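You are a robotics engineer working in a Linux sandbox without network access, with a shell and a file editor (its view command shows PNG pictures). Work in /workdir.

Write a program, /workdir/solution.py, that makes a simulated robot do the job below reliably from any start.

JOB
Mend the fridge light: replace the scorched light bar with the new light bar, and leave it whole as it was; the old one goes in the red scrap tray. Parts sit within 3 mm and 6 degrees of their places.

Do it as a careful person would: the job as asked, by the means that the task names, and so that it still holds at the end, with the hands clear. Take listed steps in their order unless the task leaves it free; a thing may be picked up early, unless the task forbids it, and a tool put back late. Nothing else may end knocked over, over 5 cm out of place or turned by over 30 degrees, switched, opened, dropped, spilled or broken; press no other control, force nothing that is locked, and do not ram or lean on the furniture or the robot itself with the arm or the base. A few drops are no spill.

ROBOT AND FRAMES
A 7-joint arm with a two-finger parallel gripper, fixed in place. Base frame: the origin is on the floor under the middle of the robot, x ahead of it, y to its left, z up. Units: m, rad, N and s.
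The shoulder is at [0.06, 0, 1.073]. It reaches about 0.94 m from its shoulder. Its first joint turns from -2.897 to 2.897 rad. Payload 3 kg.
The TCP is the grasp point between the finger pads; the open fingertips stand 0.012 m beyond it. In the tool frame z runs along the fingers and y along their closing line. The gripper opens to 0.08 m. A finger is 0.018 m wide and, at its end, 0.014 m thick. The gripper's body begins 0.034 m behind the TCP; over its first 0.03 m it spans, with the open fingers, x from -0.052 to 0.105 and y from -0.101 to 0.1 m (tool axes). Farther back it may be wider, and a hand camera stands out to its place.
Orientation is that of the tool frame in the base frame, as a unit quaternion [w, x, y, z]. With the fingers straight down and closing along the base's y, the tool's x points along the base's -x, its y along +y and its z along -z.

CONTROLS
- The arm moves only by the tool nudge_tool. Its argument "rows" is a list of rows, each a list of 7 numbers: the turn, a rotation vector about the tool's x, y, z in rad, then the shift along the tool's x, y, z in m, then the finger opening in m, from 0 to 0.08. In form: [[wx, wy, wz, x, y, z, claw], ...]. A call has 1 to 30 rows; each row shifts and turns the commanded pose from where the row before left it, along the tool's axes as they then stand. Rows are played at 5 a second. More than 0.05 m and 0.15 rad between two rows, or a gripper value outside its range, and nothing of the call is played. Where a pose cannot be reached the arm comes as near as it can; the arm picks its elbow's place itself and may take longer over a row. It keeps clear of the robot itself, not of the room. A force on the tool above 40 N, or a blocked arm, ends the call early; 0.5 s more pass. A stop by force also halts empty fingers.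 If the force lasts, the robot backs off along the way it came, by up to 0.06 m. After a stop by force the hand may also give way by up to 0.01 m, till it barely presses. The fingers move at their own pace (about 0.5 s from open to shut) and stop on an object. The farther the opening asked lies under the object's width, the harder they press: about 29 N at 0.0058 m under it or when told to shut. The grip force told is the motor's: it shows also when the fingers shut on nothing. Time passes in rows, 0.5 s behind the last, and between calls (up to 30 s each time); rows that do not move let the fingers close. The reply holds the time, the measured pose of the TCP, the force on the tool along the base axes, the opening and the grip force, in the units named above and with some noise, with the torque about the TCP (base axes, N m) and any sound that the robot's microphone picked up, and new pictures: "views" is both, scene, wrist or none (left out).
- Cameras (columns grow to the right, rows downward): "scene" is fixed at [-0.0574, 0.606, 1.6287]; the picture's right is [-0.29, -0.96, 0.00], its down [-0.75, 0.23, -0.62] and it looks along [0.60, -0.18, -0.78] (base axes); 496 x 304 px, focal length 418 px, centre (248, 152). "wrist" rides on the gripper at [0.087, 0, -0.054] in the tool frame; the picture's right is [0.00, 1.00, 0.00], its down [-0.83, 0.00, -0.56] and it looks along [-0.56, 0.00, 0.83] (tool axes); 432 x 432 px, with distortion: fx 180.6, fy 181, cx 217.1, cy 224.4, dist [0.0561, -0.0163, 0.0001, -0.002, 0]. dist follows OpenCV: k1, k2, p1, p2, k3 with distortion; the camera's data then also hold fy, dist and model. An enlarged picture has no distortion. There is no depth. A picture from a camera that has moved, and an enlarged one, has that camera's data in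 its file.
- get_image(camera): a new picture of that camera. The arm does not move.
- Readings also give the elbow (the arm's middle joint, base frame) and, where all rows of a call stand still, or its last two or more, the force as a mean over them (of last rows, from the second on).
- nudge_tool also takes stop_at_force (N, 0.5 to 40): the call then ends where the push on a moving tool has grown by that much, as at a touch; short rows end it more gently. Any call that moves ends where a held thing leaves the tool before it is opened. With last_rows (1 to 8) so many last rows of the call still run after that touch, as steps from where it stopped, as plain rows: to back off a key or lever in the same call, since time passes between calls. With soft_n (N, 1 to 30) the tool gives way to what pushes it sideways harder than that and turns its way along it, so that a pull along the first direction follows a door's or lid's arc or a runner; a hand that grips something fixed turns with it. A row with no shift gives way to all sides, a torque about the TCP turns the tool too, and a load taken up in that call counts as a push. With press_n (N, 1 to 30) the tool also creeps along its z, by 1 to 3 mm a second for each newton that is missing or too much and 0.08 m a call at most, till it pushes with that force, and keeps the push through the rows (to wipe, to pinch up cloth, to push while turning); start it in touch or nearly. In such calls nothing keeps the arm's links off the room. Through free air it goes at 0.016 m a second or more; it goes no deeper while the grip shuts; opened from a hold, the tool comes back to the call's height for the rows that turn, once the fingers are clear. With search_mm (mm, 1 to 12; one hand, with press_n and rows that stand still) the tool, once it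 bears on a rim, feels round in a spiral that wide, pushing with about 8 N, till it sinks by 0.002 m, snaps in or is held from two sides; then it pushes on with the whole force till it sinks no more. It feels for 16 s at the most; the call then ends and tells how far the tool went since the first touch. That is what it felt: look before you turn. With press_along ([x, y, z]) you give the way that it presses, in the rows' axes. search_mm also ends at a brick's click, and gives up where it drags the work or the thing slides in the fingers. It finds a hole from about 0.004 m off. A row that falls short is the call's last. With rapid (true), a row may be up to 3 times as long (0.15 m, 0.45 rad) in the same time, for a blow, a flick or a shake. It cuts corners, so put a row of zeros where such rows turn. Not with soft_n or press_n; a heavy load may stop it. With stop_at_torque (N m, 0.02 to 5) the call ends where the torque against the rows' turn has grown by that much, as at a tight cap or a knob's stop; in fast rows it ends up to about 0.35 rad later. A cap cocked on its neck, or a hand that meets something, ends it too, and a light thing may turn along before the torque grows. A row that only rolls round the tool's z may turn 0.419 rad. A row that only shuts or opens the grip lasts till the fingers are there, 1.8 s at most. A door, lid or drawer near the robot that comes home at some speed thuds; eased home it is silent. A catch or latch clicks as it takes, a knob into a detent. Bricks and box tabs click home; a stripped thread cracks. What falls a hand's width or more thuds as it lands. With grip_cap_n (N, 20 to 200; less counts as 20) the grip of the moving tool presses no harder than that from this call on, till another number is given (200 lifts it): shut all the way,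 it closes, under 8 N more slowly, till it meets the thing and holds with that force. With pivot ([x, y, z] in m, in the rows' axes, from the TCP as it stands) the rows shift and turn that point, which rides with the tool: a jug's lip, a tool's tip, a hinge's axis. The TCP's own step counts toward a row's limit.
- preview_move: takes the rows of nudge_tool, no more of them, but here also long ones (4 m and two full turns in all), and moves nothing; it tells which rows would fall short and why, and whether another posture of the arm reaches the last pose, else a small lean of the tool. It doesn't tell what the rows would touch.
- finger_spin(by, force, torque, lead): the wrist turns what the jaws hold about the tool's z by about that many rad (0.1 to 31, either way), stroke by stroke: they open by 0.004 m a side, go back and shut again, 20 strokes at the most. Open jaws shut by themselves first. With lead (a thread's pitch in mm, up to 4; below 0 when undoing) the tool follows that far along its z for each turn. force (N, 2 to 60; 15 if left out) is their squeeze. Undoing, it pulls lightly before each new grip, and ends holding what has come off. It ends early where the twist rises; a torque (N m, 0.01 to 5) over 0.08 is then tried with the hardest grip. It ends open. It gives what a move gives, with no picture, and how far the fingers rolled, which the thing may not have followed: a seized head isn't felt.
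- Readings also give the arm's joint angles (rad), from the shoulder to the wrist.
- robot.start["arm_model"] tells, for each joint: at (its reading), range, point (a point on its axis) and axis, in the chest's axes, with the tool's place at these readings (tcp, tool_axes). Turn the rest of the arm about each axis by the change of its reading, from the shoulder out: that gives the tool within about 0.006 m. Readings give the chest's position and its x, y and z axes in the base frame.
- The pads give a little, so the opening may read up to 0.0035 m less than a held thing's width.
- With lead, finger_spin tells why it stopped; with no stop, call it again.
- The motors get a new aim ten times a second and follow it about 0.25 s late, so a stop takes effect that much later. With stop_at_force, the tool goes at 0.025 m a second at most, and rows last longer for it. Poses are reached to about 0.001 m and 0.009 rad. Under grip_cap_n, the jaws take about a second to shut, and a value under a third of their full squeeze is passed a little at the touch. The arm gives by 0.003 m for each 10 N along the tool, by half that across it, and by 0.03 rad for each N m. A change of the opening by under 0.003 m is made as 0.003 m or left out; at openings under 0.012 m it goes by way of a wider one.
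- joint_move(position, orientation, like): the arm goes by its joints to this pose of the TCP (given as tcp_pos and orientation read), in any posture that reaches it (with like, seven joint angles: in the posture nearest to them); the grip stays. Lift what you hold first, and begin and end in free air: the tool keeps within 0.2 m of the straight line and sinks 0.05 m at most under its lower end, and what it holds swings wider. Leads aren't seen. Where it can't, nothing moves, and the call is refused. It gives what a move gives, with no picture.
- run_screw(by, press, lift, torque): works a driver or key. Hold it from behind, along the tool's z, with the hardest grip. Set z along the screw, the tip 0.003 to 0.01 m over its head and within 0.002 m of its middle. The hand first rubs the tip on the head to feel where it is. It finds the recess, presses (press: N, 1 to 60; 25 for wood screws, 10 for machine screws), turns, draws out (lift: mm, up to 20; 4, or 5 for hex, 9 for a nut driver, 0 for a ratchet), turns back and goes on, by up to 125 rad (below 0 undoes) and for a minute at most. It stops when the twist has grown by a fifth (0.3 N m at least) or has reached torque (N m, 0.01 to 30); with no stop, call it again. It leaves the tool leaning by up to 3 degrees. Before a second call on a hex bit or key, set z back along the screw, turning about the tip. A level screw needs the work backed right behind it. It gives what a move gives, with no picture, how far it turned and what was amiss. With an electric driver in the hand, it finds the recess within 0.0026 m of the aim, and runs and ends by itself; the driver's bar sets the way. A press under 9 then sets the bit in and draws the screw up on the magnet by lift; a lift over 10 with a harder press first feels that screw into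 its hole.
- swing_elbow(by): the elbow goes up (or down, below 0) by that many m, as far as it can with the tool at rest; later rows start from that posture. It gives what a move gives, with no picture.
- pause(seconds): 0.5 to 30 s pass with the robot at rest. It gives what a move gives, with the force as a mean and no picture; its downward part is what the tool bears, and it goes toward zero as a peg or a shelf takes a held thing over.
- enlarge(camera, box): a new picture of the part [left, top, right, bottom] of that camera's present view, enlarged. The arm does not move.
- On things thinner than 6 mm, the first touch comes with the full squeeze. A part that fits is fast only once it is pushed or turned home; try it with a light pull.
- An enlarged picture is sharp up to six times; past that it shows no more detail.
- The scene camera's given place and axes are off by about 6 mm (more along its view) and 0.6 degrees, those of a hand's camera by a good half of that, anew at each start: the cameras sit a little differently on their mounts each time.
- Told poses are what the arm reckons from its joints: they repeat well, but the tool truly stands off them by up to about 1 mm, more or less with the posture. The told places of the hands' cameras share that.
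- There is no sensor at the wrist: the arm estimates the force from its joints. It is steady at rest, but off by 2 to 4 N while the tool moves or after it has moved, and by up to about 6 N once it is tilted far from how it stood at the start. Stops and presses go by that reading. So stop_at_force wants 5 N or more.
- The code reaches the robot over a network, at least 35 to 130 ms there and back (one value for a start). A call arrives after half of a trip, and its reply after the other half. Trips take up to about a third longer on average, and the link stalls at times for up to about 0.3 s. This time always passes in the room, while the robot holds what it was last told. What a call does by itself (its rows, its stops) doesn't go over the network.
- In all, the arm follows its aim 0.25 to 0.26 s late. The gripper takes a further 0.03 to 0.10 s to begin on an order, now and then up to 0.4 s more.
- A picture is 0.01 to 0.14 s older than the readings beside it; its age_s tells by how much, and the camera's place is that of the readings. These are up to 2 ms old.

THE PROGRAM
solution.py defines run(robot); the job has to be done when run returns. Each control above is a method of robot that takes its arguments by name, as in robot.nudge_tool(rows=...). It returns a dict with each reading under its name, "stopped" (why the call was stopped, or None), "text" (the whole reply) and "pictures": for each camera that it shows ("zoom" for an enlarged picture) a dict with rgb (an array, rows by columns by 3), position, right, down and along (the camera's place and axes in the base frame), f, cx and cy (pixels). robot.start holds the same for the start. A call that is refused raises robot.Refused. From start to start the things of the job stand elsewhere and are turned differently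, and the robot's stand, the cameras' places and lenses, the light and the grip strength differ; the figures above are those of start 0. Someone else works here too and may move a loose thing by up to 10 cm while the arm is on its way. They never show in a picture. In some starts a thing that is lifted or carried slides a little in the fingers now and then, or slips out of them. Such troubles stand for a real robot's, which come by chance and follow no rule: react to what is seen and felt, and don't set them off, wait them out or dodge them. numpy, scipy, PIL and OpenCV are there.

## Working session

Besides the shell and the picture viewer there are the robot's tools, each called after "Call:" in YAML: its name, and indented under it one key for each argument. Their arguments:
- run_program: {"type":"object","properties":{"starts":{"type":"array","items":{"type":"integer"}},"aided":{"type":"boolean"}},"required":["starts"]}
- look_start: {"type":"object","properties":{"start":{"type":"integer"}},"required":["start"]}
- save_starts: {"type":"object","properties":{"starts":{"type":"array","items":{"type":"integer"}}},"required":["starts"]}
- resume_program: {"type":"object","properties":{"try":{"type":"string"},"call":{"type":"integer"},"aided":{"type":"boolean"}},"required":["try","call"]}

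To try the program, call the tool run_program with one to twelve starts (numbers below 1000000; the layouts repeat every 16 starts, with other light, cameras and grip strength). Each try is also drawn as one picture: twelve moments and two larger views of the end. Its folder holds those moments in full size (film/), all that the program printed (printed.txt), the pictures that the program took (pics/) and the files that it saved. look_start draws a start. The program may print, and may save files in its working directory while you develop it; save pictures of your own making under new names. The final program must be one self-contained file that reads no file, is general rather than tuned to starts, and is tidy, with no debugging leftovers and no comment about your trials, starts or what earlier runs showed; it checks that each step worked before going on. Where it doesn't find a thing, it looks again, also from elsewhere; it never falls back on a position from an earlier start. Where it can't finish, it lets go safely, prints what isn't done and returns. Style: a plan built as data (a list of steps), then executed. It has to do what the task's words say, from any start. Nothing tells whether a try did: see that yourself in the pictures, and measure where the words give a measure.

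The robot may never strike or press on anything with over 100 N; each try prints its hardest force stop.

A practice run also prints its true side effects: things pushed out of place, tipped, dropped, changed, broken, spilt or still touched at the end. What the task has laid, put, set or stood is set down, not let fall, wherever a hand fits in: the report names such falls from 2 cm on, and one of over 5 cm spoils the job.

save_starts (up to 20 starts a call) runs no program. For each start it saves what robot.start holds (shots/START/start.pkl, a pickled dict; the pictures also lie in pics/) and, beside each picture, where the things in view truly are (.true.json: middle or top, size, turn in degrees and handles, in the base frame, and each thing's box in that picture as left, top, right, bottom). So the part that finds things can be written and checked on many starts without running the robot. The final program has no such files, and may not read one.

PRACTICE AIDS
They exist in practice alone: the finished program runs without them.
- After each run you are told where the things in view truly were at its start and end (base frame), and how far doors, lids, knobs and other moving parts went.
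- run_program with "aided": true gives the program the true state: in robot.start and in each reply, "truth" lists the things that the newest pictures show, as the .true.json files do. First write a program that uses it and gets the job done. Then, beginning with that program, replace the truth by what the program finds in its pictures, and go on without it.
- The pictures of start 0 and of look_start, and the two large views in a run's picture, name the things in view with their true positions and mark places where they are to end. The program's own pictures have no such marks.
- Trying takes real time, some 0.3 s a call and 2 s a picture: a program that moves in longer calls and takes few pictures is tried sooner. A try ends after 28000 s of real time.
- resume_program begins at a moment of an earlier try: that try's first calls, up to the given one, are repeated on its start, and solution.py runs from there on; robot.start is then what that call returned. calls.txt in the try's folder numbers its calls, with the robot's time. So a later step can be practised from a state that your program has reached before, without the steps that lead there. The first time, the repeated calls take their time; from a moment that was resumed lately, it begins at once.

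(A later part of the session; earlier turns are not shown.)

```bash
cd /workdir; cat dev/src/c_vision.py
```

```text
# ---------------------------------------------------------------- seeing

def camera_pose(picture):
    axes = np.array([picture[axis] for axis in ("right", "down", "along")]).T
    return pose(picture["position"], Rotation.from_matrix(axes).as_rotvec())


def hues_of(rgb):
    """Blueness and greenness, whatever the brightness."""
    r, g, b = np.moveaxis(rgb + 4.0, -1, 0)
    return (b - r) / (b + r), (2 * g - r - b) / (2 * g + r + b)


def white_balance(rgb):
    """Channel gains that give the bench, the picture's one large blue area, its own hue."""
    smooth = cv2.blur(rgb.astype(np.float32), (5, 5))
    blueness = hues_of(smooth)[0]
    bench = np.median(smooth[abs(blueness - np.percentile(blueness, 92)) < 0.05], axis=0)
    gains = np.array([1 - HUES["bench"][0], 1, 1 + HUES["bench"][0]]) / (bench + 4)
    return (gains * (160 + 4)).astype(np.float32)


class View:
    """A picture without distortion, its camera's pose, and the solids that hide parts of it."""

    def __init__(self, picture, gains, correction=np.eye(4)):
        self.rgb = picture["rgb"].astype(np.float32) * gains
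        self.size = np.array(self.rgb.shape[1::-1])
        self.focal = picture["f"]
        self.centre = np.array([picture["cx"], picture["cy"]]) - 0.5
        self.camera = camera_pose(picture) @ correction
        self.tool = None
        self.hand = []
        smooth = cv2.GaussianBlur(self.rgb, (0, 0), 0.8)
        self.channels = np.dstack([smooth, abs(smooth[..., 0] - smooth[..., 2])])

    def pixels(self, points):
        """Where points given in the camera's frame show."""
        return self.focal * points[..., :2] / np.maximum(points[..., 2:], 1e-3) + self.centre

    def screens(self, solids):
        """The faces, in the camera's frame, of the hand and of these solids."""
        return [faces(moved(inv(self.camera), solid)) for solid in [*self.hand, *solids]]


class Chart:
    """A view laid out flat, as seen from straight above, on the level through a middle point."""

    def __init__(self, view, middle, half, cell=0.0025):
        self.origin, self.cell = np.array(middle) - (half, half, 0), cell
        x, y = np.meshgrid(*[np.arange(0, 2 * half, cell)] * 2)
        points = moved(inv(view.camera), self.origin + np.dstack([x, y, 0 * x]))
        at = view.pixels(points).astype(np.float32)
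        shown = np.ones(view.rgb.shape[:2], np.uint8)
        for solid in view.hand:
            outline = view.pixels(moved(inv(view.camera), solid)).clip(-9999, 9999)
            cv2.fillConvexPoly(shown, cv2.convexHull(outline.astype(np.int32)), 0)
        shown = cv2.erode(shown, np.ones((5, 5), np.uint8))
        self.seen = cv2.remap(shown, at, None, cv2.INTER_NEAREST) > 0
        self.hues = hues_of(cv2.remap(view.channels[..., :3], at, None, cv2.INTER_LINEAR))

    def likeness(self, hue, unseen=0.4):
        """How much each cell looks like a hue, from 0 to 1."""
        blueness, greenness, spread = HUES[hue.split()[-1]]
        alike = np.exp(-(np.hypot(self.hues[0] - blueness, self.hues[1] - greenness) / spread) ** 2)
        alike = 1 - alike if hue.startswith("not") else alike
        return np.where(self.seen, alike, unseen).astype(np.float32)

    def matches(self, sketch, turns, count=4):
        """The (score, x, y, heading) of the places that look most like the sketch."""
        maps = {hue: self.likeness(hue) for hue, _ in sketch}
        half = int(max(norm(outline[:, :2], axis=1).max() for _, outline in sketch) / self.cell) + 1
        peaks = []
        for turn in turns:
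            layers = np.full((2 * half + 1,) * 2, -1, np.int32)
            for k, (_, outline) in enumerate(sketch):
                corners = moved(pose(turn=(0, 0, turn)), outline)[:, :2] / self.cell + half
                cv2.fillConvexPoly(layers, np.round(corners * 16).astype(np.int32), k, shift=4)
            score = 1.0
            for k, (hue, _) in enumerate(sketch):
                kernel = (layers == k).astype(np.float32)
                share = cv2.filter2D(maps[hue], -1, kernel / kernel.sum(),
                                     borderType=cv2.BORDER_CONSTANT).clip(0)
                score = score * (np.sqrt(0.05 + 0.95 * share) if k else share ** 2)
            for _ in range(count):
                _, best, _, cell = cv2.minMaxLoc(score)
                peaks.append((best, *(self.origin[:2] + self.cell * np.array(cell)), turn))
                cv2.circle(score, cell, half * 2 // 3, 0, -1)
        found, apart = [], 0.6 * half * self.cell
        for score, x, y, turn in sorted(peaks, reverse=True):
            if all(np.hypot(x - u, y - v) > apart or abs(np.sin(turn - other)) > 0.5
                   for _, u, v, other in found):
                found.append((score, x, y, turn))
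        return found[:count]


class BenchMap:
    """Where the bench has been seen to be bare, in any of the views so far."""

    def __init__(self, middle):
        self.middle = middle
        self.origin = self.cell = self.distances = None
        self.bare = np.uint8(0)

    def add(self, view):
        chart = Chart(view, self.middle, 0.6)
        self.origin, self.cell = chart.origin, chart.cell
        self.bare = self.bare | (chart.likeness("bench", unseen=0) > 0.3)
        whole = cv2.morphologyEx(self.bare, cv2.MORPH_CLOSE, np.ones((75, 75)))
        self.distances = self.cell * np.dstack(
            [cv2.distanceTransform(area, cv2.DIST_L2, 3) for area in (self.bare, whole)])

    def room(self, points):
        """How far these points are from all that is not bare bench, and from the bench's edge."""
        index = np.round((points - self.origin)[:, :2] / self.cell).astype(int)
        columns, rows = index.clip(0, len(self.bare) - 1).T
        return self.distances[rows, columns].T


def ray_hits(planes, points, margin):
    """Whether the lines of sight through the points meet a solid, and whether before them."""
    along, gap = points @ planes[:, :3].T, margin - planes[:, 3]
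    depth = gap / np.where(abs(along) < 1e-12, 1e-12, along)
    near = np.where(along < 0, depth, 0).max(1)
    meets = near < np.where(along >= 0, depth, np.inf).min(1)
    return meets, meets & (near < 1)


def edge_samples(view, shape, corners, screens):
    """Points on a shape's visible edges: corner indices, place between them, normal and tint."""
    pixels = view.pixels(corners)
    hulls = [faces(corners[index]) for index, _ in shape.solids]
    loops = [(index[ConvexHull(pixels[index], qhull_options="QJ").vertices], tint, k)
             for k, (index, tint) in enumerate(shape.solids) if tint]
    for index, tint in shape.marks:
        x, y = pixels[index].T
        if x @ np.roll(y, -1) < y @ np.roll(x, -1):
            loops.append((index[::-1], tint, None))
    found = [np.zeros((0, 9))]
    for first, tint, own in loops:
        second = np.roll(first, -1)
        length = norm(pixels[second] - pixels[first], axis=1)
        count = np.clip(length // 6, length > 1.5, 80).astype(int)
        t = np.concatenate([(np.arange(n) + 0.5) / max(n, 1) for n in count])
        i, j = np.repeat(first, count), np.repeat(second, count)
        t = t * corners[i, 2] / (t * corners[i, 2] + (1 - t) * corners[j, 2])
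        points = corners[i] + t[:, None] * (corners[j] - corners[i])
        side = pixels[j] - pixels[i]
        normal = side[:, ::-1] * (1, -1) / norm(side, axis=1, keepdims=True)
        at = view.pixels(points)
        keep = ((at > 3) & (at < view.size - 4)).all(1) & (points[:, 2] > 0.01)
        nearby = [(planes, -0.0003) for k, planes in enumerate(hulls) if k != own]
        for planes, margin in nearby + [(planes, 0.001) for planes in screens]:
            if tint is PALE and own is not None:  # a pale outline shows only against the bench
                keep &= ~ray_hits(planes, points, 0.0007)[0]
            else:
                keep &= ~ray_hits(planes, points, margin)[1]
        found.append(np.c_[i, j, t, normal, np.tile(tint, (len(t), 1))][keep])
    found = np.vstack(found)
    return *found[:, :2].T.astype(int), found[:, 2:3], found[:, 3:5], found[:, 5:]


def nearest_edges(view, at, normal, tint, reach):
    """How far along each normal the picture has an edge of that tint, and whether it has one."""
    offsets = np.arange(-np.ceil(reach) - 2, np.ceil(reach) + 2.1, 0.5)
    profile = 0
    for aside in (-2, 0, 2):
        middle = at + aside * normal[:, ::-1] * (-1, 1)
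        line = middle[:, None] + offsets[:, None] * normal[:, None]
        profile = profile + cv2.remap(view.channels, line.astype(np.float32), None,
                                      cv2.INTER_LINEAR, borderMode=cv2.BORDER_REPLICATE) / 3
    step = profile[:, :-4] - profile[:, 4:]
    gain = np.where(tint.any(1)[:, None], np.einsum("nsc,nc->ns", step, tint),
                    norm(step[..., :3], axis=2) / 2)
    before, here, after, offsets = gain[:, :-2], gain[:, 1:-1], gain[:, 2:], offsets[3:-3]
    peaks = np.where((here >= before) & (here > after), here, 0)
    k = (peaks * np.exp(-0.7 * (offsets / reach) ** 2)).argmax(1)
    pick = np.arange(len(k)), k
    bend = np.minimum(before[pick] - 2 * here[pick] + after[pick], -1e-6)
    between = np.clip((before[pick] - after[pick]) / bend, -1, 1) / 4
    return offsets[k] + between, peaks[pick] > 7


def fit_edges(sights, shape, slack, reach):
    """Parameters that lay a shape's edges on those of some pictures, and their support.

    A sight is a view, its screens, and the shape's pose in its camera for given parameters.
    Slack is how far each parameter may stray from zero, reach how far off an edge may be.
    Support is the share of the edges that agree, lessened if some parameter is not borne out.
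    """
    slack = np.array(slack, float)
    x = np.zeros(len(slack))
    while True:
        columns = []
        for view, screens, place in sights:
            corners = moved(place(x), shape.corners)
            i, j, t, normal, tint = edge_samples(view, shape, corners, screens)
            if len(i) < 12:
                return x, 0.0
            points = shape.corners[i] + t * (shape.corners[j] - shape.corners[i])
            at = view.pixels(moved(place(x), points))
            slope = [((view.pixels(moved(place(x + 1e-6 * e), points)) - at) * normal).sum(1) / 1e-6
                     for e in np.eye(len(x))]
            scale = view.focal / np.median(corners[i, 2])
            window = max(2.0, reach * scale)
            columns.append((np.array(slope).T, *nearest_edges(view, at, normal, tint, window),
                            np.full(len(i), window), np.full(len(i), max(1.3, 0.0004 * scale))))
        slope, offset, found, window, near = map(np.concatenate, zip(*columns))
        change = np.zeros(len(x))
        for softness in (0.6, 0.4, 0.25, 0.25):
            miss = (offset - slope @ change) / (softness * window)
            weight = found / (1 + miss ** 2) ** 2 / np.maximum(1, window / 3) ** 2
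            change = np.linalg.solve(slope.T @ (slope * weight[:, None]) + np.diag(slack ** -2),
                                     slope.T @ (weight * offset) - x / slack ** 2)
        x = x + change
        if reach < 0.0006:
            agree, say = found & (abs(offset - slope @ change) < near), slope ** 2 + 1e-9
            return x, np.sqrt(agree.mean() * (agree @ say / say.sum(0)).min())
        reach *= 0.65


def fit_pose(views, kind, guesses, slack, reach, hidden_by=()):
    """The pose near one of the guesses at which a thing shows best in the views, and how well."""
    screens, fits = [view.screens(hidden_by) for view in views], []
    if kind.round:
        slack = (*slack[:5], 1e-5)
    for guess in guesses:
        sights = [(view, planes, lambda x, T=inv(view.camera) @ guess: T @ pose(x[:3], x[3:]))
                  for view, planes in zip(views, screens)]
        x, support = fit_edges(sights, kind.shape, slack, reach)
        fits.append((guess @ pose(x[:3], x[3:]), support))
        if support > 0.95:
            break
    return max(fits, key=lambda fit: fit[1])


def tell_ends(view, kind, T):
    """A clip's kind and pose, put right by the dark bore that tells its foot from its head."""
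    lying = kind is LYING_CLIP
    middle = inv(view.camera) @ T @ pose((0, 0, kind.size[2] / 2), (0, lying * np.pi / 2, 0))
    facing = -shift_of(middle) @ middle[:3, 2] / norm(shift_of(middle))
    if abs(facing) < 0.25:
        return kind, T
    end = np.sign(facing) * CLIP.size[2] / 2
    rings = [ring(radius, end) for radius in (0.0008, 0.0016, 0.0024, 0.0053)]
    at = view.pixels(moved(middle, rings)).astype(np.float32)
    *bore, rim = cv2.remap(view.rgb[..., 1], at, None, cv2.INTER_LINEAR)
    foot = np.percentile(bore, 15) < 0.88 * np.median(rim)
    if lying:
        return kind, T @ pose(turn=(0, 0, np.pi * (foot == (facing > 0))))
    return UPTURNED_CLIP if foot else CLIP, T


def tell_faces(view, kind, T):
    """A reflector's kind and pose, put right by whether its fence shows across its two rails."""
    tops = {REFLECTOR: 0.01, UPTURNED_REFLECTOR: 0.013}
    if kind not in tops:
        return kind, T
    lines = (grid((0.04, -0.04), (0.011, -0.011), [tops[kind]])[:, None]
             + grid(span(-0.005, 0.005, 0.001), [0], [0]))
    at = view.pixels(moved(inv(view.camera) @ T, lines)).astype(np.float32)
    shade = cv2.remap(view.channels[..., 1], at, None, cv2.INTER_LINEAR) + 1
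    fenced = np.median(abs(np.diff(shade, 2)).max(1) / shade.mean(1)) > 0.13
    told = REFLECTOR if fenced else UPTURNED_REFLECTOR
    return told, T @ pose((0, 0, tops[kind] - tops[told]))


def tell_rim(view, kind, T):
    """The cover's kind and pose, put right by whether bench shows just inside its long edges."""
    if kind is LYING_COVER:
        return kind, T
    lines = [grid(span(-0.06, 0.06, 0.01), [y], [kind.size[2]]) for y in (-0.0195, 0.0195)]
    at = view.pixels(moved(inv(view.camera) @ T, lines)).astype(np.float32)
    blueness, _ = hues_of(cv2.remap(view.channels[..., :3], at, None, cv2.INTER_LINEAR))
    return UPTURNED_COVER if np.median(blueness, axis=1).max() > 0.18 else COVER, T


# For parts whose outline is alike either way up.
TELLERS = {CLIP: tell_ends, REFLECTOR: tell_faces, COVER: tell_rim}


def edge_nearness(view, blur):
    """For each of eight directions, how near each pixel is to an edge that runs that way."""
    dx, dy = (cv2.Sobel(view.channels[..., :3], -1, *order) / 8 for order in ((1, 0), (0, 1)))
    steepest = np.hypot(dx, dy).argmax(2)[..., None]
    dx, dy = (np.take_along_axis(d, steepest, 2)[..., 0] for d in (dx, dy))
    maps = []
    for angle in np.arange(8) * np.pi / 8:
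        aligned = np.sin(np.arctan2(dy, dx) - angle) ** 16 * np.tanh(np.hypot(dx, dy) / 4)
        widened = cv2.dilate(aligned.astype(np.float32), np.ones((blur, blur), np.uint8))
        maps.append(np.pad(cv2.GaussianBlur(widened, (0, 0), blur / 2)[1:-1, 1:-1], 1))
    return np.array(maps)


def scour(views, kind, middle):
    """Guesses at where a long part lies round a pose, face up but maybe leaning on something."""
    loops = [rect(*kind.size), *[kind.shape.corners[index] for index, _ in kind.shape.marks]]
    dashes = np.array([(a + t * (b - a), a + (t + 0.01) * (b - a))
                       for loop in loops if len(loop) == 4
                       for a, b in zip(loop, np.roll(loop, -1, 0))
                       for t in span(0.15, 0.85, 0.2 if norm(b - a) > 0.06 else 0.7)])

    def scores(tries, maps):
        turns = Rotation.from_rotvec(tries[:, 3:]).as_matrix()
        points = dashes.reshape(-1, 3) @ turns.transpose(0, 2, 1) + tries[:, None, :3]
        total = 0
        for view, nearness in zip(views, maps):
            at = view.pixels(moved(inv(view.camera) @ middle, points))
            along = at[:, 1::2] - at[:, ::2]
            way = np.round(np.arctan2(along[..., 1], along[..., 0]) * 8 / np.pi).astype(int) % 8
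            at = np.round(at[:, ::2]).clip(0, view.size - 1).astype(int)
            total = total + nearness[way, at[..., 1], at[..., 0]].mean(1)
        return total

    noise = np.random.default_rng(0).standard_normal
    tries = noise((300000, 6)) * (0.07, 0.03, 0.022, 0.12, 0.2, 0.2)
    maps = [edge_nearness(view, 7) for view in views]
    score = np.concatenate([scores(batch, maps) for batch in np.split(tries, 60)])
    for blur, kept in ((5, 1500), (3, 500)):
        maps = [edge_nearness(view, blur) for view in views]
        tries = tries[np.argsort(-score)[:kept]]
        score = scores(tries, maps)
        for _ in range(40):
            others = tries + noise(tries.shape) * (1, 0.5, 0.7, 25, 12, 8) * blur * 0.0006
            other = scores(others, maps)
            tries[other > score], score = others[other > score], np.maximum(score, other)
    guesses = []
    for x in tries[np.argsort(-score)]:
        if all(abs((x - known) / (1, 1, 1, 50, 20, 20)).max() > 0.004 for known in guesses):
            guesses.append(x)
    return [middle @ pose(x[:3], x[3:]) for x in guesses[:25]]


class Eye:
    """The camera on the hand."""

    def __init__(self, robot, arm):
        self.robot, self.arm = robot, arm
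        self.lens = robot.start["pictures"]["wrist"]
        self.mount = inv(arm.at) @ camera_pose(self.lens)
        self.correction = np.eye(4)
        self.gains = None

    def shoot(self, points=None):
        """A new view, enlarged round the points if any are given."""
        size = len(self.lens["rgb"])
        box = [0, 0, size, size]
        if points is not None:
            local = moved(inv(self.arm.at @ self.mount @ self.correction), points)
            at = self.lens["f"] * local[:, :2] / np.maximum(local[:, 2:], 0.01)
            at = (at + (self.lens["cx"], self.lens["cy"])).clip(0, size)
            half = int(np.clip(np.ptp(at, axis=0).max() / 2 + 10, size / 12, size / 2))
            x, y = ((at.min(0) + at.max(0)) / 2).clip(half, size - half).astype(int).tolist()
            box = [x - half, y - half, x + half, y + half]
        picture = self.robot.enlarge(camera="wrist", box=box)["pictures"]["zoom"]
        if self.gains is None:
            self.gains = white_balance(picture["rgb"])
        view = View(picture, self.gains, self.correction)
        view.tool = camera_pose(picture) @ inv(self.mount)
        palm = block(0.026, 0.2, -0.06, -0.034)
        view.hand = [moved(view.tool, solid) for solid in (*fingers(self.arm.width), palm)]
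        return view
```

```bash
cd /workdir; cat dev/src/d_arm.py; cat dev/mk.sh dev/drop.sh dev/src/x_drop.py dev/src/z_debug.py dev/lg.py
```

```text
# ---------------------------------------------------------------- moving

class Arm:
    """Turns paths of tool poses into rows, and knows roughly what the arm can reach."""

    GRIP_FORCE = 40
    GIVE = 0.00015  # m for each N across the tool
    UPPER_ARM, FOREARM, FOREARM_CRANK, FULL_STRETCH = 0.327, 0.393, 0.21, 0.719
    WRIST_DEPTH, WRIST_OFFSET = 0.207, 0.088

    def __init__(self, robot):
        self.robot, self.reading = robot, robot.start
        self.aim, self.claw = self.at, WIDE_OPEN
        self.snapped = False  # set when a push fit is heard going home
        model = robot.start["arm_model"]
        self.shoulder = np.add(robot.start["chest position"], model["point"][0])
        self.roll_range = model["range"][-1]

    @property
    def at(self):
        w, x, y, z = self.reading["orientation"]
        return pose(self.reading["tcp_pos"], Rotation.from_quat([x, y, z, w]).as_rotvec())

    @property
    def width(self):
        return self.reading["width"]

    def polar(self, point):
        """A point's distance from the arm's axis, and its bearing."""
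        x, y = (point - self.shoulder)[:2]
        return np.hypot(x, y), np.arctan2(y, x)

    def posture(self, T):
        """For a tool pose with the elbow up: the reach to spare, and the last joint's angle.

        Reach also ends where the hand lines up with the forearm: there the elbow is thrown out.
        """
        flange = (shift_of(T) - self.shoulder) @ T[:3, :3] - (0, 0, self.WRIST_DEPTH)
        wrist = T[:3, :3] @ (flange - (*flange[:2] * self.WRIST_OFFSET / norm(flange[:2]), 0))
        stretch = norm(wrist)
        corner = (stretch + (self.FOREARM ** 2 - self.UPPER_ARM ** 2) / stretch) / 2 / self.FOREARM
        slope = np.arccos(min(corner, 1)) - np.arcsin(wrist[2] / stretch) + self.FOREARM_CRANK
        forearm = pose(turn=(0, 0, np.arctan2(wrist[1], wrist[0]))) @ pose(turn=(0, slope, 0))
        (x, _, _), (y, _, _), (_, aside, up) = T[:3, :3].T @ forearm[:3, :3]
        off_line = self.WRIST_DEPTH * (0.6 * abs(aside) - up) - 0.005
        low = np.mean(self.roll_range) - np.pi
        return (min(self.FULL_STRETCH - stretch, off_line),
                (np.arctan2(y, -x) - low) % (2 * np.pi) + low)

    def reaches(self, T, spare=0.0, spare_roll=0.1):
        """Whether the arm can take this tool pose with so much reach and roll to spare."""
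        (left, roll), (low, high) = self.posture(T), self.roll_range
        return left > spare and low + spare_roll < roll < high - spare_roll

    def easier(self, T):
        """This tool pose or its half turn, whichever leaves the last joint more play."""
        return min(T, T @ pose(turn=(0, 0, np.pi)),
                   key=lambda at: abs(self.posture(at)[1] - np.mean(self.roll_range)))

    def routes(self, goal):
        """Paths that go up, across and down to a pose, the lowest and the most direct first."""
        low, high = sorted((self.aim[2, 3], goal[2, 3]))
        for top in (*np.arange(high, low - 0.001, -0.03), *span(high + 0.015, high + 0.3, 0.015)):
            ends = [raised(T, top - T[2, 3]) for T in (self.aim, goal)]
            across = self.waypoints(ends)
            middle = across[len(across) // 2 + 1]
            inward = (self.shoulder - shift_of(middle)) * (0.15, 0.15, 0)
            for detour in ([], [pose(inward) @ middle], [pose(2 * inward) @ middle],
                           [levelled(T) @ DOWN for T in ends]):
                path = [ends[0], *detour, ends[1], goal]
                yield [T for T, last in zip(path, [self.aim, *path])
                       if not np.allclose(T, last, atol=0.002)] or [goal]

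    def waypoints(self, path, step=0.04):
        """Poses a row apart along a path, turning the way that keeps the wrist off its stop."""
        def split(T):
            heading = heading_of(T)
            wanted = self.polar(shift_of(T))[1] + np.pi - self.posture(T)[1]
            heading += 2 * np.pi * np.round((wanted - heading) / (2 * np.pi))
            return heading, pose(turn=turn_of(pose(turn=(0, 0, -heading)) @ T))

        poses = []
        for start, end in zip([self.aim, *path], path):
            (heading, lean), (end_heading, end_lean) = split(start), split(end)
            shift, swing = shift_of(end) - shift_of(start), end_heading - heading
            tilt = turn_of(inv(lean) @ end_lean)
            rows = int(np.ceil(max(norm(shift) / step, (abs(swing) + norm(tilt)) / 0.13, 1)))
            poses += poses[-1:]
            poses += [pose(shift_of(start) + t * shift, (0, 0, heading + t * swing))
                      @ lean @ pose(turn=t * tilt) for t in np.arange(1, rows + 1) / rows]
        return poses

    def play(self, poses, **options):
        """Send poses as rows and keep track of the commanded pose; False if the arm stopped."""
        for first in range(0, len(poses), 30):
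            batch = [self.aim, *poses[first:first + 30]]
            steps = [inv(a) @ b for a, b in zip(batch, batch[1:])]
            rows = [[*turn_of(step).tolist(), *shift_of(step).tolist(), float(self.claw)]
                    for step in steps]
            self.reading = self.robot.nudge_tool(rows=rows, grip_cap_n=self.GRIP_FORCE, **options)
            self.snapped |= "snap" in self.reading.get("heard", "")
            if self.reading["stopped"]:
                nearest = min(batch, key=lambda T: norm(shift_of(T - self.at)))
                self.aim = raised(nearest, self.at[2, 3] - nearest[2, 3])
                return False
            self.aim = self.at if "out of reach" in self.reading["text"] else batch[-1]
            if norm(shift_of(self.aim - batch[-1])) > 0.004:
                return False
        return True

    def follow(self, *path, step=0.04, **options):
        """Go through these poses in rows of this length; False if the arm stopped."""
        return self.play(self.waypoints(path, step), **options)

    def feel_towards(self, T, step=0.002):
        """Move slowly to a pose; True if something is touched on the way."""
        return not self.follow(T, step=step, stop_at_force=6)

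    def set_fingers(self, opening, rows=2):
        self.claw = opening
        if not self.play([self.aim] * rows):
            self.play([self.aim] * rows)

    def glide(self, *path, step=0.04):
        """Follow a path through free air, and learn there how the commanded pose has drifted."""
        if not self.follow(*path, step=step):
            if "held thing" not in (self.reading["stopped"] or ""):
                with suppress(self.robot.Refused):
                    self.reading = self.robot.swing_elbow(by=0.2)
            raise Setback("the arm was stopped on its way")
        drift = inv(self.aim) @ self.at
        shift, turn = shift_of(drift), turn_of(drift)
        self.aim = self.aim @ pose(shift * (1 if norm(shift) > 0.0015 else 0.35),
                                   turn * (1 if norm(turn) > 0.012 else 0.2))

    def press(self):
        """Push along the fingers till it snaps, yielding to the side load if need be."""
        aside = np.zeros(3)
        for force in (27, 30, 30):
            self.play([pose(aside) @ self.aim] * 6, press_n=force)
            if self.snapped:
                break
            aside = np.multiply(self.reading["force"], (self.GIVE, self.GIVE, 0))
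        self.aim = raised(self.aim, self.at[2, 3] - self.aim[2, 3])

    def rub_towards(self, T):
        """Bear down lightly while moving across to over a pose."""
        self.follow(T, step=0.005, press_n=8)
        self.aim = raised(self.aim, self.at[2, 3] - self.aim[2, 3])

    def feel_for_hole(self):
        """Bear down lightly and spiral round until what is held sinks in."""
        self.play([self.aim] * 2, press_n=8, search_mm=3)
        self.aim = pose(shift_of(self.at) - shift_of(self.aim)) @ self.aim
#!/bin/bash
cd /workdir/dev/src
cat a_head.py b_models.py c_vision.py d_arm.py e_job.py > ../main.py
if [ "$1" = final ]; then cp ../main.py /workdir/solution.py; else cat ../main.py z_debug.py $1 > /workdir/solution.py; fi
cd /workdir && python3 -c "import solution" && wc -l dev/main.py
#!/bin/bash
# drop.sh p most who
cd /workdir; (cat dev/src/x_drop.py; echo "_P.update(p=$1, most=$2, who='$3')") > dev/src/x_run.py; dev/mk.sh x_run.py

# ---- simulated slips
_rng = np.random.default_rng(int(abs(hash(str(_time.time()))) % 1e9))
_P = dict(p=1.0, most=1, who=None)
_D['drops'] = {}
_pick0 = Job.pick
def _pick(self, part):
    _D['doom'] = None
    
    if _rng.random() < _P['p'] and _D['drops'].get(part.name, 0) < _P['most'] and (not _P['who'] or any(w in part.name for w in _P['who'].split())):
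        _D['doom'] = [int(_rng.choice([0, 0, 1, 2, 2, 3, 3, 4, 5])), part.pose[2, 3]]
    return _pick0(self, part)
Job.pick = _pick
_ga = _Robot.__getattr__
def _ga2(s, name):
    call = _ga(s, name)
    if name != 'nudge_tool': return call
    def f(**kw):
        j, doom = _D['job'], _D.get('doom')
        if not (j.held and doom) or set(kw) - {'rows', 'grip_cap_n'}: return call(**kw)
        T = j.arm.aim; rows = kw['rows']
        for k, row in enumerate(rows):
            T = T @ pose(row[3:6], row[:3])
            if (T @ j.grip)[2, 3] - doom[1] > 0.02 and any(abs(v) > 1e-4 for v in row[:6]):
                doom[0] -= 1
                if doom[0] < 0: break
        else: return call(**kw)
        _D['doom'] = None; _D['drops'][j.held.name] = _D['drops'].get(j.held.name, 0) + 1
        _log('DROP', j.held.name, _tw(_rel(T @ j.grip)))
        w = min(0.08, j.held.kind.size[1] + 0.012)
        rows = rows[:k] + [r[:6] + [w] for r in rows[k:k + 2]] + [[0] * 6 + [w]]
        call(**{**kw, 'rows': rows})
        r = dict(call(rows=[[0.0] * 7] * 3, grip_cap_n=40)); r['stopped'] = 'stopped in row 1: the held thing left the tool'
        return r
    return f
_Robot.__getattr__ = _ga2

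# ================================================================ DEV ONLY
import time as _time, pickle as _pickle, traceback as _tb, os as _os, sys as _sys
np.set_printoptions(precision=2, suppress=True, linewidth=220)
_D = dict(n=0, job=None, cmd=None, last=None, t0=_time.process_time(), pic=0)
def _log(*a):
    with open('log.txt', 'a') as f: print(*a, file=f)
def _tw(T): return ' '.join('%.1f' % v for v in shift_of(T) * 1000) + ' | ' + ' '.join('%.0f' % v for v in turn_of(T) * 1000)
def _rel(T):
    j = _D['job']
    return T if j is None or j.jig.pose is None else inv(j.jig.pose) @ T
class _Robot:
    def __init__(s, r): s._r = r; s.start = r.start; s.Refused = r.Refused
    def __getattr__(s, name):
        def call(**kw):
            _D['n'] += 1
            r = getattr(s._r, name)(**kw)
            if r.get('truth'): _D['truth'] = r['truth']
            if 'heard' in r.get('text', '') and not _D.get('keys'): _D['keys'] = 1; _log('KEYS', list(r), r.get('heard'))
            if name == 'enlarge':
                _D['pic'] += 1
                _log('  #%d pic %s' % (_D['n'], kw['box']), *[(t['name'], t['centre'], t['yaw'], t['tilt']) for t in r.get('truth') or [] if t['name'] not in ('leaflet', 'red scrap tray')])
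            elif 'tcp_pos' in r:
                known = ('t:','tcp_pos','orientation','force','wrist_torque','width','grip_force','joint','elbow','chest','pictures','truth','stopped in','stops so far','joints allow','mean force')
                w, x, y, z = r['orientation']; at = pose(r['tcp_pos'], Rotation.from_quat([x, y, z, w]).as_rotvec())
                goal = _D['job'].arm.aim
                for row in kw.get('rows', []): goal = goal @ pose(row[3:6], row[:3])
                opts = {k: v for k, v in kw.items() if k not in ('rows', 'grip_cap_n')}
                _log('  #%d t%.1f n%d' % (_D['n'], r['t'], len(kw.get('rows', []))), opts or '', 'at', _tw(_rel(at) @ DOWN), ' err', _tw(inv(goal @ DOWN) @ at @ DOWN), ' F', r['force'], 'w%.1f/%.0f g%.0f q7 %.2f,%.2f,%.2f' % (r['width'] * 1000, kw['rows'][-1][6] * 1000 if 'rows' in kw else -1, r['grip_force'], *np.array(r['joint angles'])[[6,5,2]]), (r['stopped'] or '').replace('the force on the tool changed by as much as', 'touch')[:60 if 'changed by' in (r['stopped'] or '') else 240], [x for x in r['text'].split('\n') if not x.startswith(known)] or '')
            return r
        return call
def _draw(view, shape, Tcam, screens, name):
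    im = np.clip(view.rgb, 0, 255).astype(np.uint8)[:, :, ::-1].copy()
    try:
        c = moved(Tcam, shape.corners)
        i, j, t, normal, tint = edge_samples(view, shape, c, screens)
        at = view.pixels(c[i] + t * (c[j] - c[i]))
        if len(i):
            off, found = nearest_edges(view, at, normal, tint, 2.0)
            for a, o, g in zip(at, off, found):
                cv2.circle(im, tuple((a * 16).astype(int).tolist()), 12, (0, 255, 0) if g and abs(o) < 1.3 else (0, 0, 255) if g else (255, 0, 255), -1, cv2.LINE_AA, 4)
    except Exception as e: _log('draw', repr(e))
    _os.makedirs('fit', exist_ok=True)
    cv2.imwrite('fit/%s.jpg' % name, im, [cv2.IMWRITE_JPEG_QUALITY, 88])
_vi = View.__init__
def _v(self, picture, *a): _vi(self, picture, *a); self.raw = picture['rgb']
View.__init__ = _v
_fit_pose = fit_pose
def _kname(kind):
    own = [k for k, v in globals().items() if v is kind and k.isupper()]
    if own: return own[0]
    return _kname(kind.postures[0]) + {0: '_END', 1: '_SIDE', 2: '_BACK'}[int(abs(kind.lie[:3, 2]).argmax())]
def _vd(view): return dict(jpg=cv2.imencode('.png', view.raw)[1], gains=_D['job'].eye.gains, camera=view.camera, tool=view.tool, hand=view.hand, focal=view.focal, centre=view.centre)
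def fit_pose(views, kind, guess, slack, reach, hidden_by=()):
    T, sup = _fit_pose(views, kind, guess, slack, reach, hidden_by); view = views[-1]
    name = _kname(kind); guess = np.reshape(guess, (-1, 4, 4))[0]
    _log('    fit %s sup %.2f  at %s  moved %s' % (name, sup, _tw(_rel(T)), _tw(inv(guess) @ T)))
    _D['k'] = _D.get('k', 0) + 1
    tag = '%03d_%d_%s' % (_D['n'], _D['k'], name)
    _draw(view, kind.shape, inv(view.camera) @ T, view.screens(hidden_by), tag)
    _pickle.dump(dict(jpg=cv2.imencode('.png', view.raw)[1], n=_D['n'], name=name, gains=_D['job'].eye.gains, camera=view.camera, tool=view.tool, hand=view.hand, focal=view.focal, centre=view.centre, guess=guess, slack=slack, reach=reach, hidden=hidden_by, T=T, sup=sup, jig=_D['job'].jig.pose, more=[_vd(v) for v in views[:-1]], truth=_D.get('truth'), middle=_D.get('middle')), open('fit/%s.pk' % tag, 'wb'))
    return T, sup
_scour = scour
def scour(views, kind, middle):
    t = _time.process_time(); _D['middle'] = middle; r = _scour(views, kind, middle); _log('    scour %.1f s' % (_time.process_time() - t)); return r
_matches = Chart.matches
def _m(self, sketch, turns, count=4):
    r = _matches(self, sketch, turns, count); _log('    matches', sketch[0][0], np.array(r).round(3).tolist()); return r
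Chart.matches = _m
def _wrap(cls, name):
    f = getattr(cls, name)
    def g(self, *a, **k):
        _log(name, *[getattr(x, 'name', x) for x in a if isinstance(x, (str, Thing))], '(cpu %.1f)' % (_time.process_time() - _D['t0']))
        try: r = f(self, *a, **k)
        except Exception as e:
            if not isinstance(e, (Setback, Stuck)): _log(_tb.format_exc())
            if not hasattr(e, 'told'): e.told = 1; _log('!!', type(e).__name__, e); _D.setdefault('ev', []).append(str(e))
            raise
        if name == 'calibrate': _log('   correction', _tw(self.eye.correction), 'jig', _tw(self.jig.pose))
        if name in ('inspect_grip', 'pick'): _log('   grip', _tw(inv(self.grip) @ DOWN))
        return r
    setattr(cls, name, g)
for _n in ('move', 'hunt', 'calibrate', 'pick', 'lay', 'fit', 'inspect_grip', 'withdraw', 'find', 'drag', 'fish'): _wrap(Job, _n)
_init = Job.__init__
def _i(self, robot): _init(self, robot); _D['job'] = self
Job.__init__ = _i
_run = run
def run(robot):
    try: _run(_Robot(robot))
    except Exception: _log(_tb.format_exc()); print(_tb.format_exc()[-600:])
    print('calls', _D['n'], 'pics', _D['pic'], _D.get('ev', ''))
import sys,re,glob
# condensed log: lg.py run [from] [to] [v]
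f=glob.glob('/workdir/runs/%s*/log.txt'%sys.argv[1])[0]
a=int(sys.argv[2]) if len(sys.argv)>2 else 0; b=int(sys.argv[3]) if len(sys.argv)>3 else 99999; v=len(sys.argv)>4
n=0
for l in open(f):
    l=l.rstrip(); m=re.match(r'  #(\d+) ',l)
    if m: n=int(m.group(1))
    if not a<=n<=b: continue
    if ' pic [' in l:
        if v and sys.argv[4]=='t': print(l)
        continue
    if m and not v and not ('stopped' in l or 'heard' in l or 'press' in l or "['" in l): continue
    l=re.sub(r"\{'stop_at_force': (\d+)\}",r'saf\1',l); l=re.sub(r' \(cpu [\d.]+\)','',l); l=re.sub(r' q7 \S+','',l); l=re.sub(r' err .*? F ',' F ',l)
    l=re.sub(r'stopped in row (\d+): touch.*?( \[|$)',r'TOUCH\2',l)
    if not v and re.match(r'(find|inspect_grip|    fit JIG)',l): continue
    print(l[:200])
```

```bash
cd /workdir; python3 dev/lg.py 045_start158 0 9999 t | grep -v "^  #.* pic .*scorched" | grep -nE "CLIP|DROP|!!|^move|^lay|^pick" | cut -c1-150 | head -120
```

```text
31:move cover bench
36:pick cover
44:lay
55:move diffuser bench
60:pick diffuser
67:lay
78:move first clip bench
82:    fit CLIP sup 1.00  at 55.7 0.0 56.0 | 0 0 -0  moved 0.1 -0.2 -0.0 | 0 0 0
83:pick first clip
90:lay
93:    fit CLIP sup 1.00  at 112.1 99.7 52.8 | 3 2 0  moved -0.7 0.0 0.8 | -0 3 -0
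100:    fit CLIP sup 1.00  at 113.5 100.3 0.2 | -0 0 0  moved 0.6 -0.1 0.2 | -0 0 -0
101:move second clip bench
105:    fit CLIP sup 1.00  at -56.6 -0.1 56.0 | -0 0 -0  moved -0.1 0.0 -0.0 | -0 0 0
106:pick second clip
113:lay
114:DROP second clip -5.9 -30.1 77.7 | -0 -1 -0
117:!! Setback the arm was stopped on its way
118:move second clip bench
120:!! Setback the second clip is not in the hand
121:move second clip bench
128:    fit CLIP sup 0.25  at 11.8 -93.3 0.0 | -0 -0 786  moved 0.5 -0.9 0.0 | -0 -0 0
129:    fit UPTURNED_CLIP sup 0.23  at 12.3 -94.0 -0.0 | 0 0 786  moved 0.3 -1.7 -0.0 | 0 -0 0
130:    fit LYING_CLIP sup 1.00  at 11.5 -93.8 -0.0 | 0 -0 810  moved -0.1 -1.0 -0.0 | -0 -0 24
132:    fit LYING_CLIP sup 1.00  at 11.5 -93.8 -0.2 | 0 -0 825  moved -0.4 -1.4 3.6 | -0 -0 15
133:    fit CLIP sup 0.68  at 11.8 -93.6 0.3 | -0 -0 810  moved 0.3 -0.1 0.4 | -0 0 0
134:    fit UPTURNED_CLIP sup 0.72  at 10.9 -94.5 -0.1 | -0 -0 810  moved -1.0 -0.0 -0.1 | -0 -0 -0
135:    fit LYING_CLIP sup 1.00  at 11.4 -93.9 0.1 | 0 -0 827  moved -0.2 -0.0 0.1 | 0 0 17
136:pick second clip
140:DROP second clip 10.2 -92.0 26.6 | 112 52 826
143:!! Setback the arm was stopped on its way
144:move second clip bench
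146:!! Setback the second clip is not in the hand
147:move second clip bench
154:    fit CLIP sup 0.25  at 11.0 -92.5 -0.0 | -0 0 786  moved 0.2 -0.8 -0.0 | 0 0 0
155:    fit UPTURNED_CLIP sup 0.23  at 11.5 -93.4 -0.0 | 0 0 786  moved -0.1 -1.9 -0.0 | 0 0 0
156:    fit LYING_CLIP sup 0.77  at 10.8 -92.8 -0.0 | 0 -0 781  moved -0.1 -1.0 -0.0 | -0 -0 -5
158:    fit LYING_CLIP sup 0.87  at 10.8 -93.0 -0.1 | 0 -0 840  moved -0.7 -1.9 3.6 | 0 0 59
159:    fit CLIP sup 0.77  at 10.9 -92.8 0.2 | 0 0 781  moved 0.1 -0.0 0.2 | 0 0 -0
160:    fit UPTURNED_CLIP sup 0.83  at 10.0 -93.8 -0.1 | 0 -0 781  moved -1.3 -0.1 -0.1 | -0 -0 0
161:    fit LYING_CLIP sup 1.00  at 10.7 -93.1 -0.1 | -0 0 841  moved -0.3 -0.1 -0.1 | -0 0 59
162:pick second clip
168:lay
175:    fit CLIP sup 0.79  at -273.7 -125.3 -0.1 | 0 -0 844  moved 1.2 -1.2 -0.1 | 0 -0 -0
176:    fit UPTURNED_CLIP sup 0.63  at -274.9 -126.7 0.1 | 0 0 844  moved -0.7 -1.2 0.1 | 0 0 0
177:    fit LYING_CLIP sup 1.00  at -274.6 -126.4 0.4 | 0 -0 833  moved -0.3 -1.2 0.4 | -0 -0 -11
178:!! Setback the second clip does not lie right
179:move second clip bench
182:    fit CLIP sup 0.73  at -274.1 -126.0 0.6 | 0 -0 833  moved 0.7 -0.1 0.1 | 0 0 0
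183:    fit UPTURNED_CLIP sup 0.77  at -275.0 -126.8 0.4 | 0 -0 833  moved -0.6 -0.1 -0.0 | 0 0 -0
184:    fit LYING_CLIP sup 1.00  at -274.3 -126.2 -0.1 | 0 -0 834  moved 0.3 -0.1 -0.5 | 0 -0 1
185:pick second clip
191:lay
198:    fit CLIP sup 0.00  at -275.7 -125.6 -0.0 | 0 0 826  moved 0.0 0.0 0.0 | 0 0 0
199:    fit UPTURNED_CLIP sup 0.08  at -267.6 -116.2 0.0 | 0 0 826  moved 12.5 0.4 0.0 | 0 -0 0
200:    fit LYING_CLIP sup 0.22  at -265.1 -114.1 0.0 | -0 -0 -705  moved 15.7 -0.0 0.0 | -0 -0 -1531
201:!! Setback the second clip does not lie right
202:move second clip bench
208:    fit CLIP sup 1.00  at -260.8 -108.2 -0.0 | 0 0 786  moved 0.4 -0.8 -0.0 | 0 0 0
211:    fit UPTURNED_CLIP sup 0.85  at -260.6 -109.3 0.1 | -0 0 786  moved -0.8 -2.7 3.9 | -0 0 0
212:    fit CLIP sup 0.98  at -260.8 -109.4 0.8 | 0 -1 786  moved -0.9 -0.8 0.9 | 0 -1 0
213:pick second clip
219:lay
227:!! Setback the second clip does not lie right
228:move second clip bench
231:    fit CLIP sup 0.28  at 445.0 73.5 0.0 | -0 -0 2943  moved -7.7 1.4 0.0 | -0 0 -0
232:    fit UPTURNED_CLIP sup 0.36  at 445.1 73.5 -0.1 | 0 -0 2943  moved -7.9 1.3 -0.1 | -0 -0 0
233:    fit LYING_CLIP sup 0.66  at 445.1 73.3 -0.2 | -0 0 1268  moved -7.8 1.6 -0.2 | 0 0 -1675
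234:pick second clip
240:lay
248:    fit CLIP sup 0.46  at -274.6 -137.6 -0.1 | -0 0 846  moved 0.7 -1.3 -0.1 | -0 0 -0
249:    fit UPTURNED_CLIP sup 0.41  at -274.4 -137.3 0.0 | -0 -0 846  moved 1.1 -1.2 0.0 | -0 -0 0
250:    fit LYING_CLIP sup 0.88  at -274.5 -137.4 -0.2 | -0 0 843  moved 0.9 -1.3 -0.2 | -0 0 -3
251:!! Setback the second clip does not lie right
252:move second clip bench
256:    fit CLIP sup 0.34  at -274.8 -137.7 -0.3 | -0 0 843  moved -0.4 -0.0 -0.0 | -0 0 -0
257:    fit UPTURNED_CLIP sup 0.29  at -275.0 -137.9 -0.1 | -0 0 843  moved -0.7 0.1 0.1 | -0 0 0
258:    fit LYING_CLIP sup 0.69  at -274.6 -136.9 -0.3 | 0 0 2390  moved 0.3 0.4 -0.0 | 0 -0 1547
259:pick second clip
265:lay
272:    fit CLIP sup 0.76  at -276.2 -123.2 -0.0 | 0 -0 831  moved 1.3 1.5 -0.0 | 0 -0 -0
273:    fit UPTURNED_CLIP sup 0.66  at -277.3 -124.5 0.0 | -0 -0 831  moved -0.3 1.5 0.1 | -0 0 -0
274:    fit LYING_CLIP sup 1.00  at -277.2 -124.3 0.5 | 0 -0 814  moved -0.1 1.5 0.5 | -0 -0 -17
275:!! Setback the second clip does not lie right
276:move second clip bench
279:    fit CLIP sup 0.73  at -277.0 -124.1 0.6 | 0 -0 814  moved 0.3 -0.0 0.0 | 0 0 0
280:    fit UPTURNED_CLIP sup 0.74  at -277.7 -124.8 0.6 | 0 -0 814  moved -0.7 0.0 0.0 | 0 0 -0
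281:    fit LYING_CLIP sup 1.00  at -277.2 -124.3 -0.1 | 0 -0 815  moved -0.0 -0.0 -0.6 | 0 -0 1
282:pick second clip
288:lay
295:    fit CLIP sup 0.10  at -264.7 -113.6 0.0 | 0 0 828  moved 15.2 -0.2 0.0 | 0 0 0
296:    fit UPTURNED_CLIP sup 0.08  at -265.6 -114.5 0.0 | 0 0 828  moved 13.9 -0.1 0.0 | 0 -0 0
297:    fit LYING_CLIP sup 0.22  at -259.7 -113.3 0.0 | -0 -0 -1298  moved 18.9 -3.6 0.0 | -0 -0 -2125
298:!! Setback the second clip does not lie right
299:move second clip bench
305:    fit CLIP sup 1.00  at -258.4 -106.6 -0.1 | 0 0 786  moved -0.4 -1.5 -0.0 | 0 0 0
308:    fit UPTURNED_CLIP sup 0.84  at -258.4 -107.6 -0.1 | 0 0 786  moved -0.8 -2.6 3.7 | -0 -0 -0
309:    fit CLIP sup 0.98  at -258.5 -107.7 0.8 | 0 -1 786  moved -0.8 -0.8 0.9 | -0 -1 -0
310:pick second clip
316:lay
324:!! Setback the second clip does not lie right
325:move second clip bench
328:    fit CLIP sup 0.29  at 445.8 74.9 -0.0 | 0 0 2944  moved -7.8 -1.1 -0.0 | 0 -0 0
329:    fit UPTURNED_CLIP sup 0.28  at 445.7 74.9 -0.1 | 0 -0 2944  moved -7.7 -1.0 -0.1 | -0 -0 0
330:    fit LYING_CLIP sup 1.00  at 446.2 75.0 -0.5 | 1 0 2996  moved -8.2 -1.2 -0.5 | 0 -0 53
331:pick second clip
337:lay
345:    fit CLIP sup 1.00  at -279.2 -128.9 0.6 | 0 0 829  moved -5.8 0.2 0.6 | 0 0 -0
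346:move reflector bench
351:pick reflector
358:lay
369:move scorched bar tray
374:pick scorched bar
384:lay
395:move new bar seat
399:pick new bar
418:move reflector seat
422:pick reflector
441:move second clip seat
444:    fit CLIP sup 1.00  at -278.8 -129.2 0.4 | 0 0 829  moved -0.4 -0.2 -0.2 | 0 0 0
```

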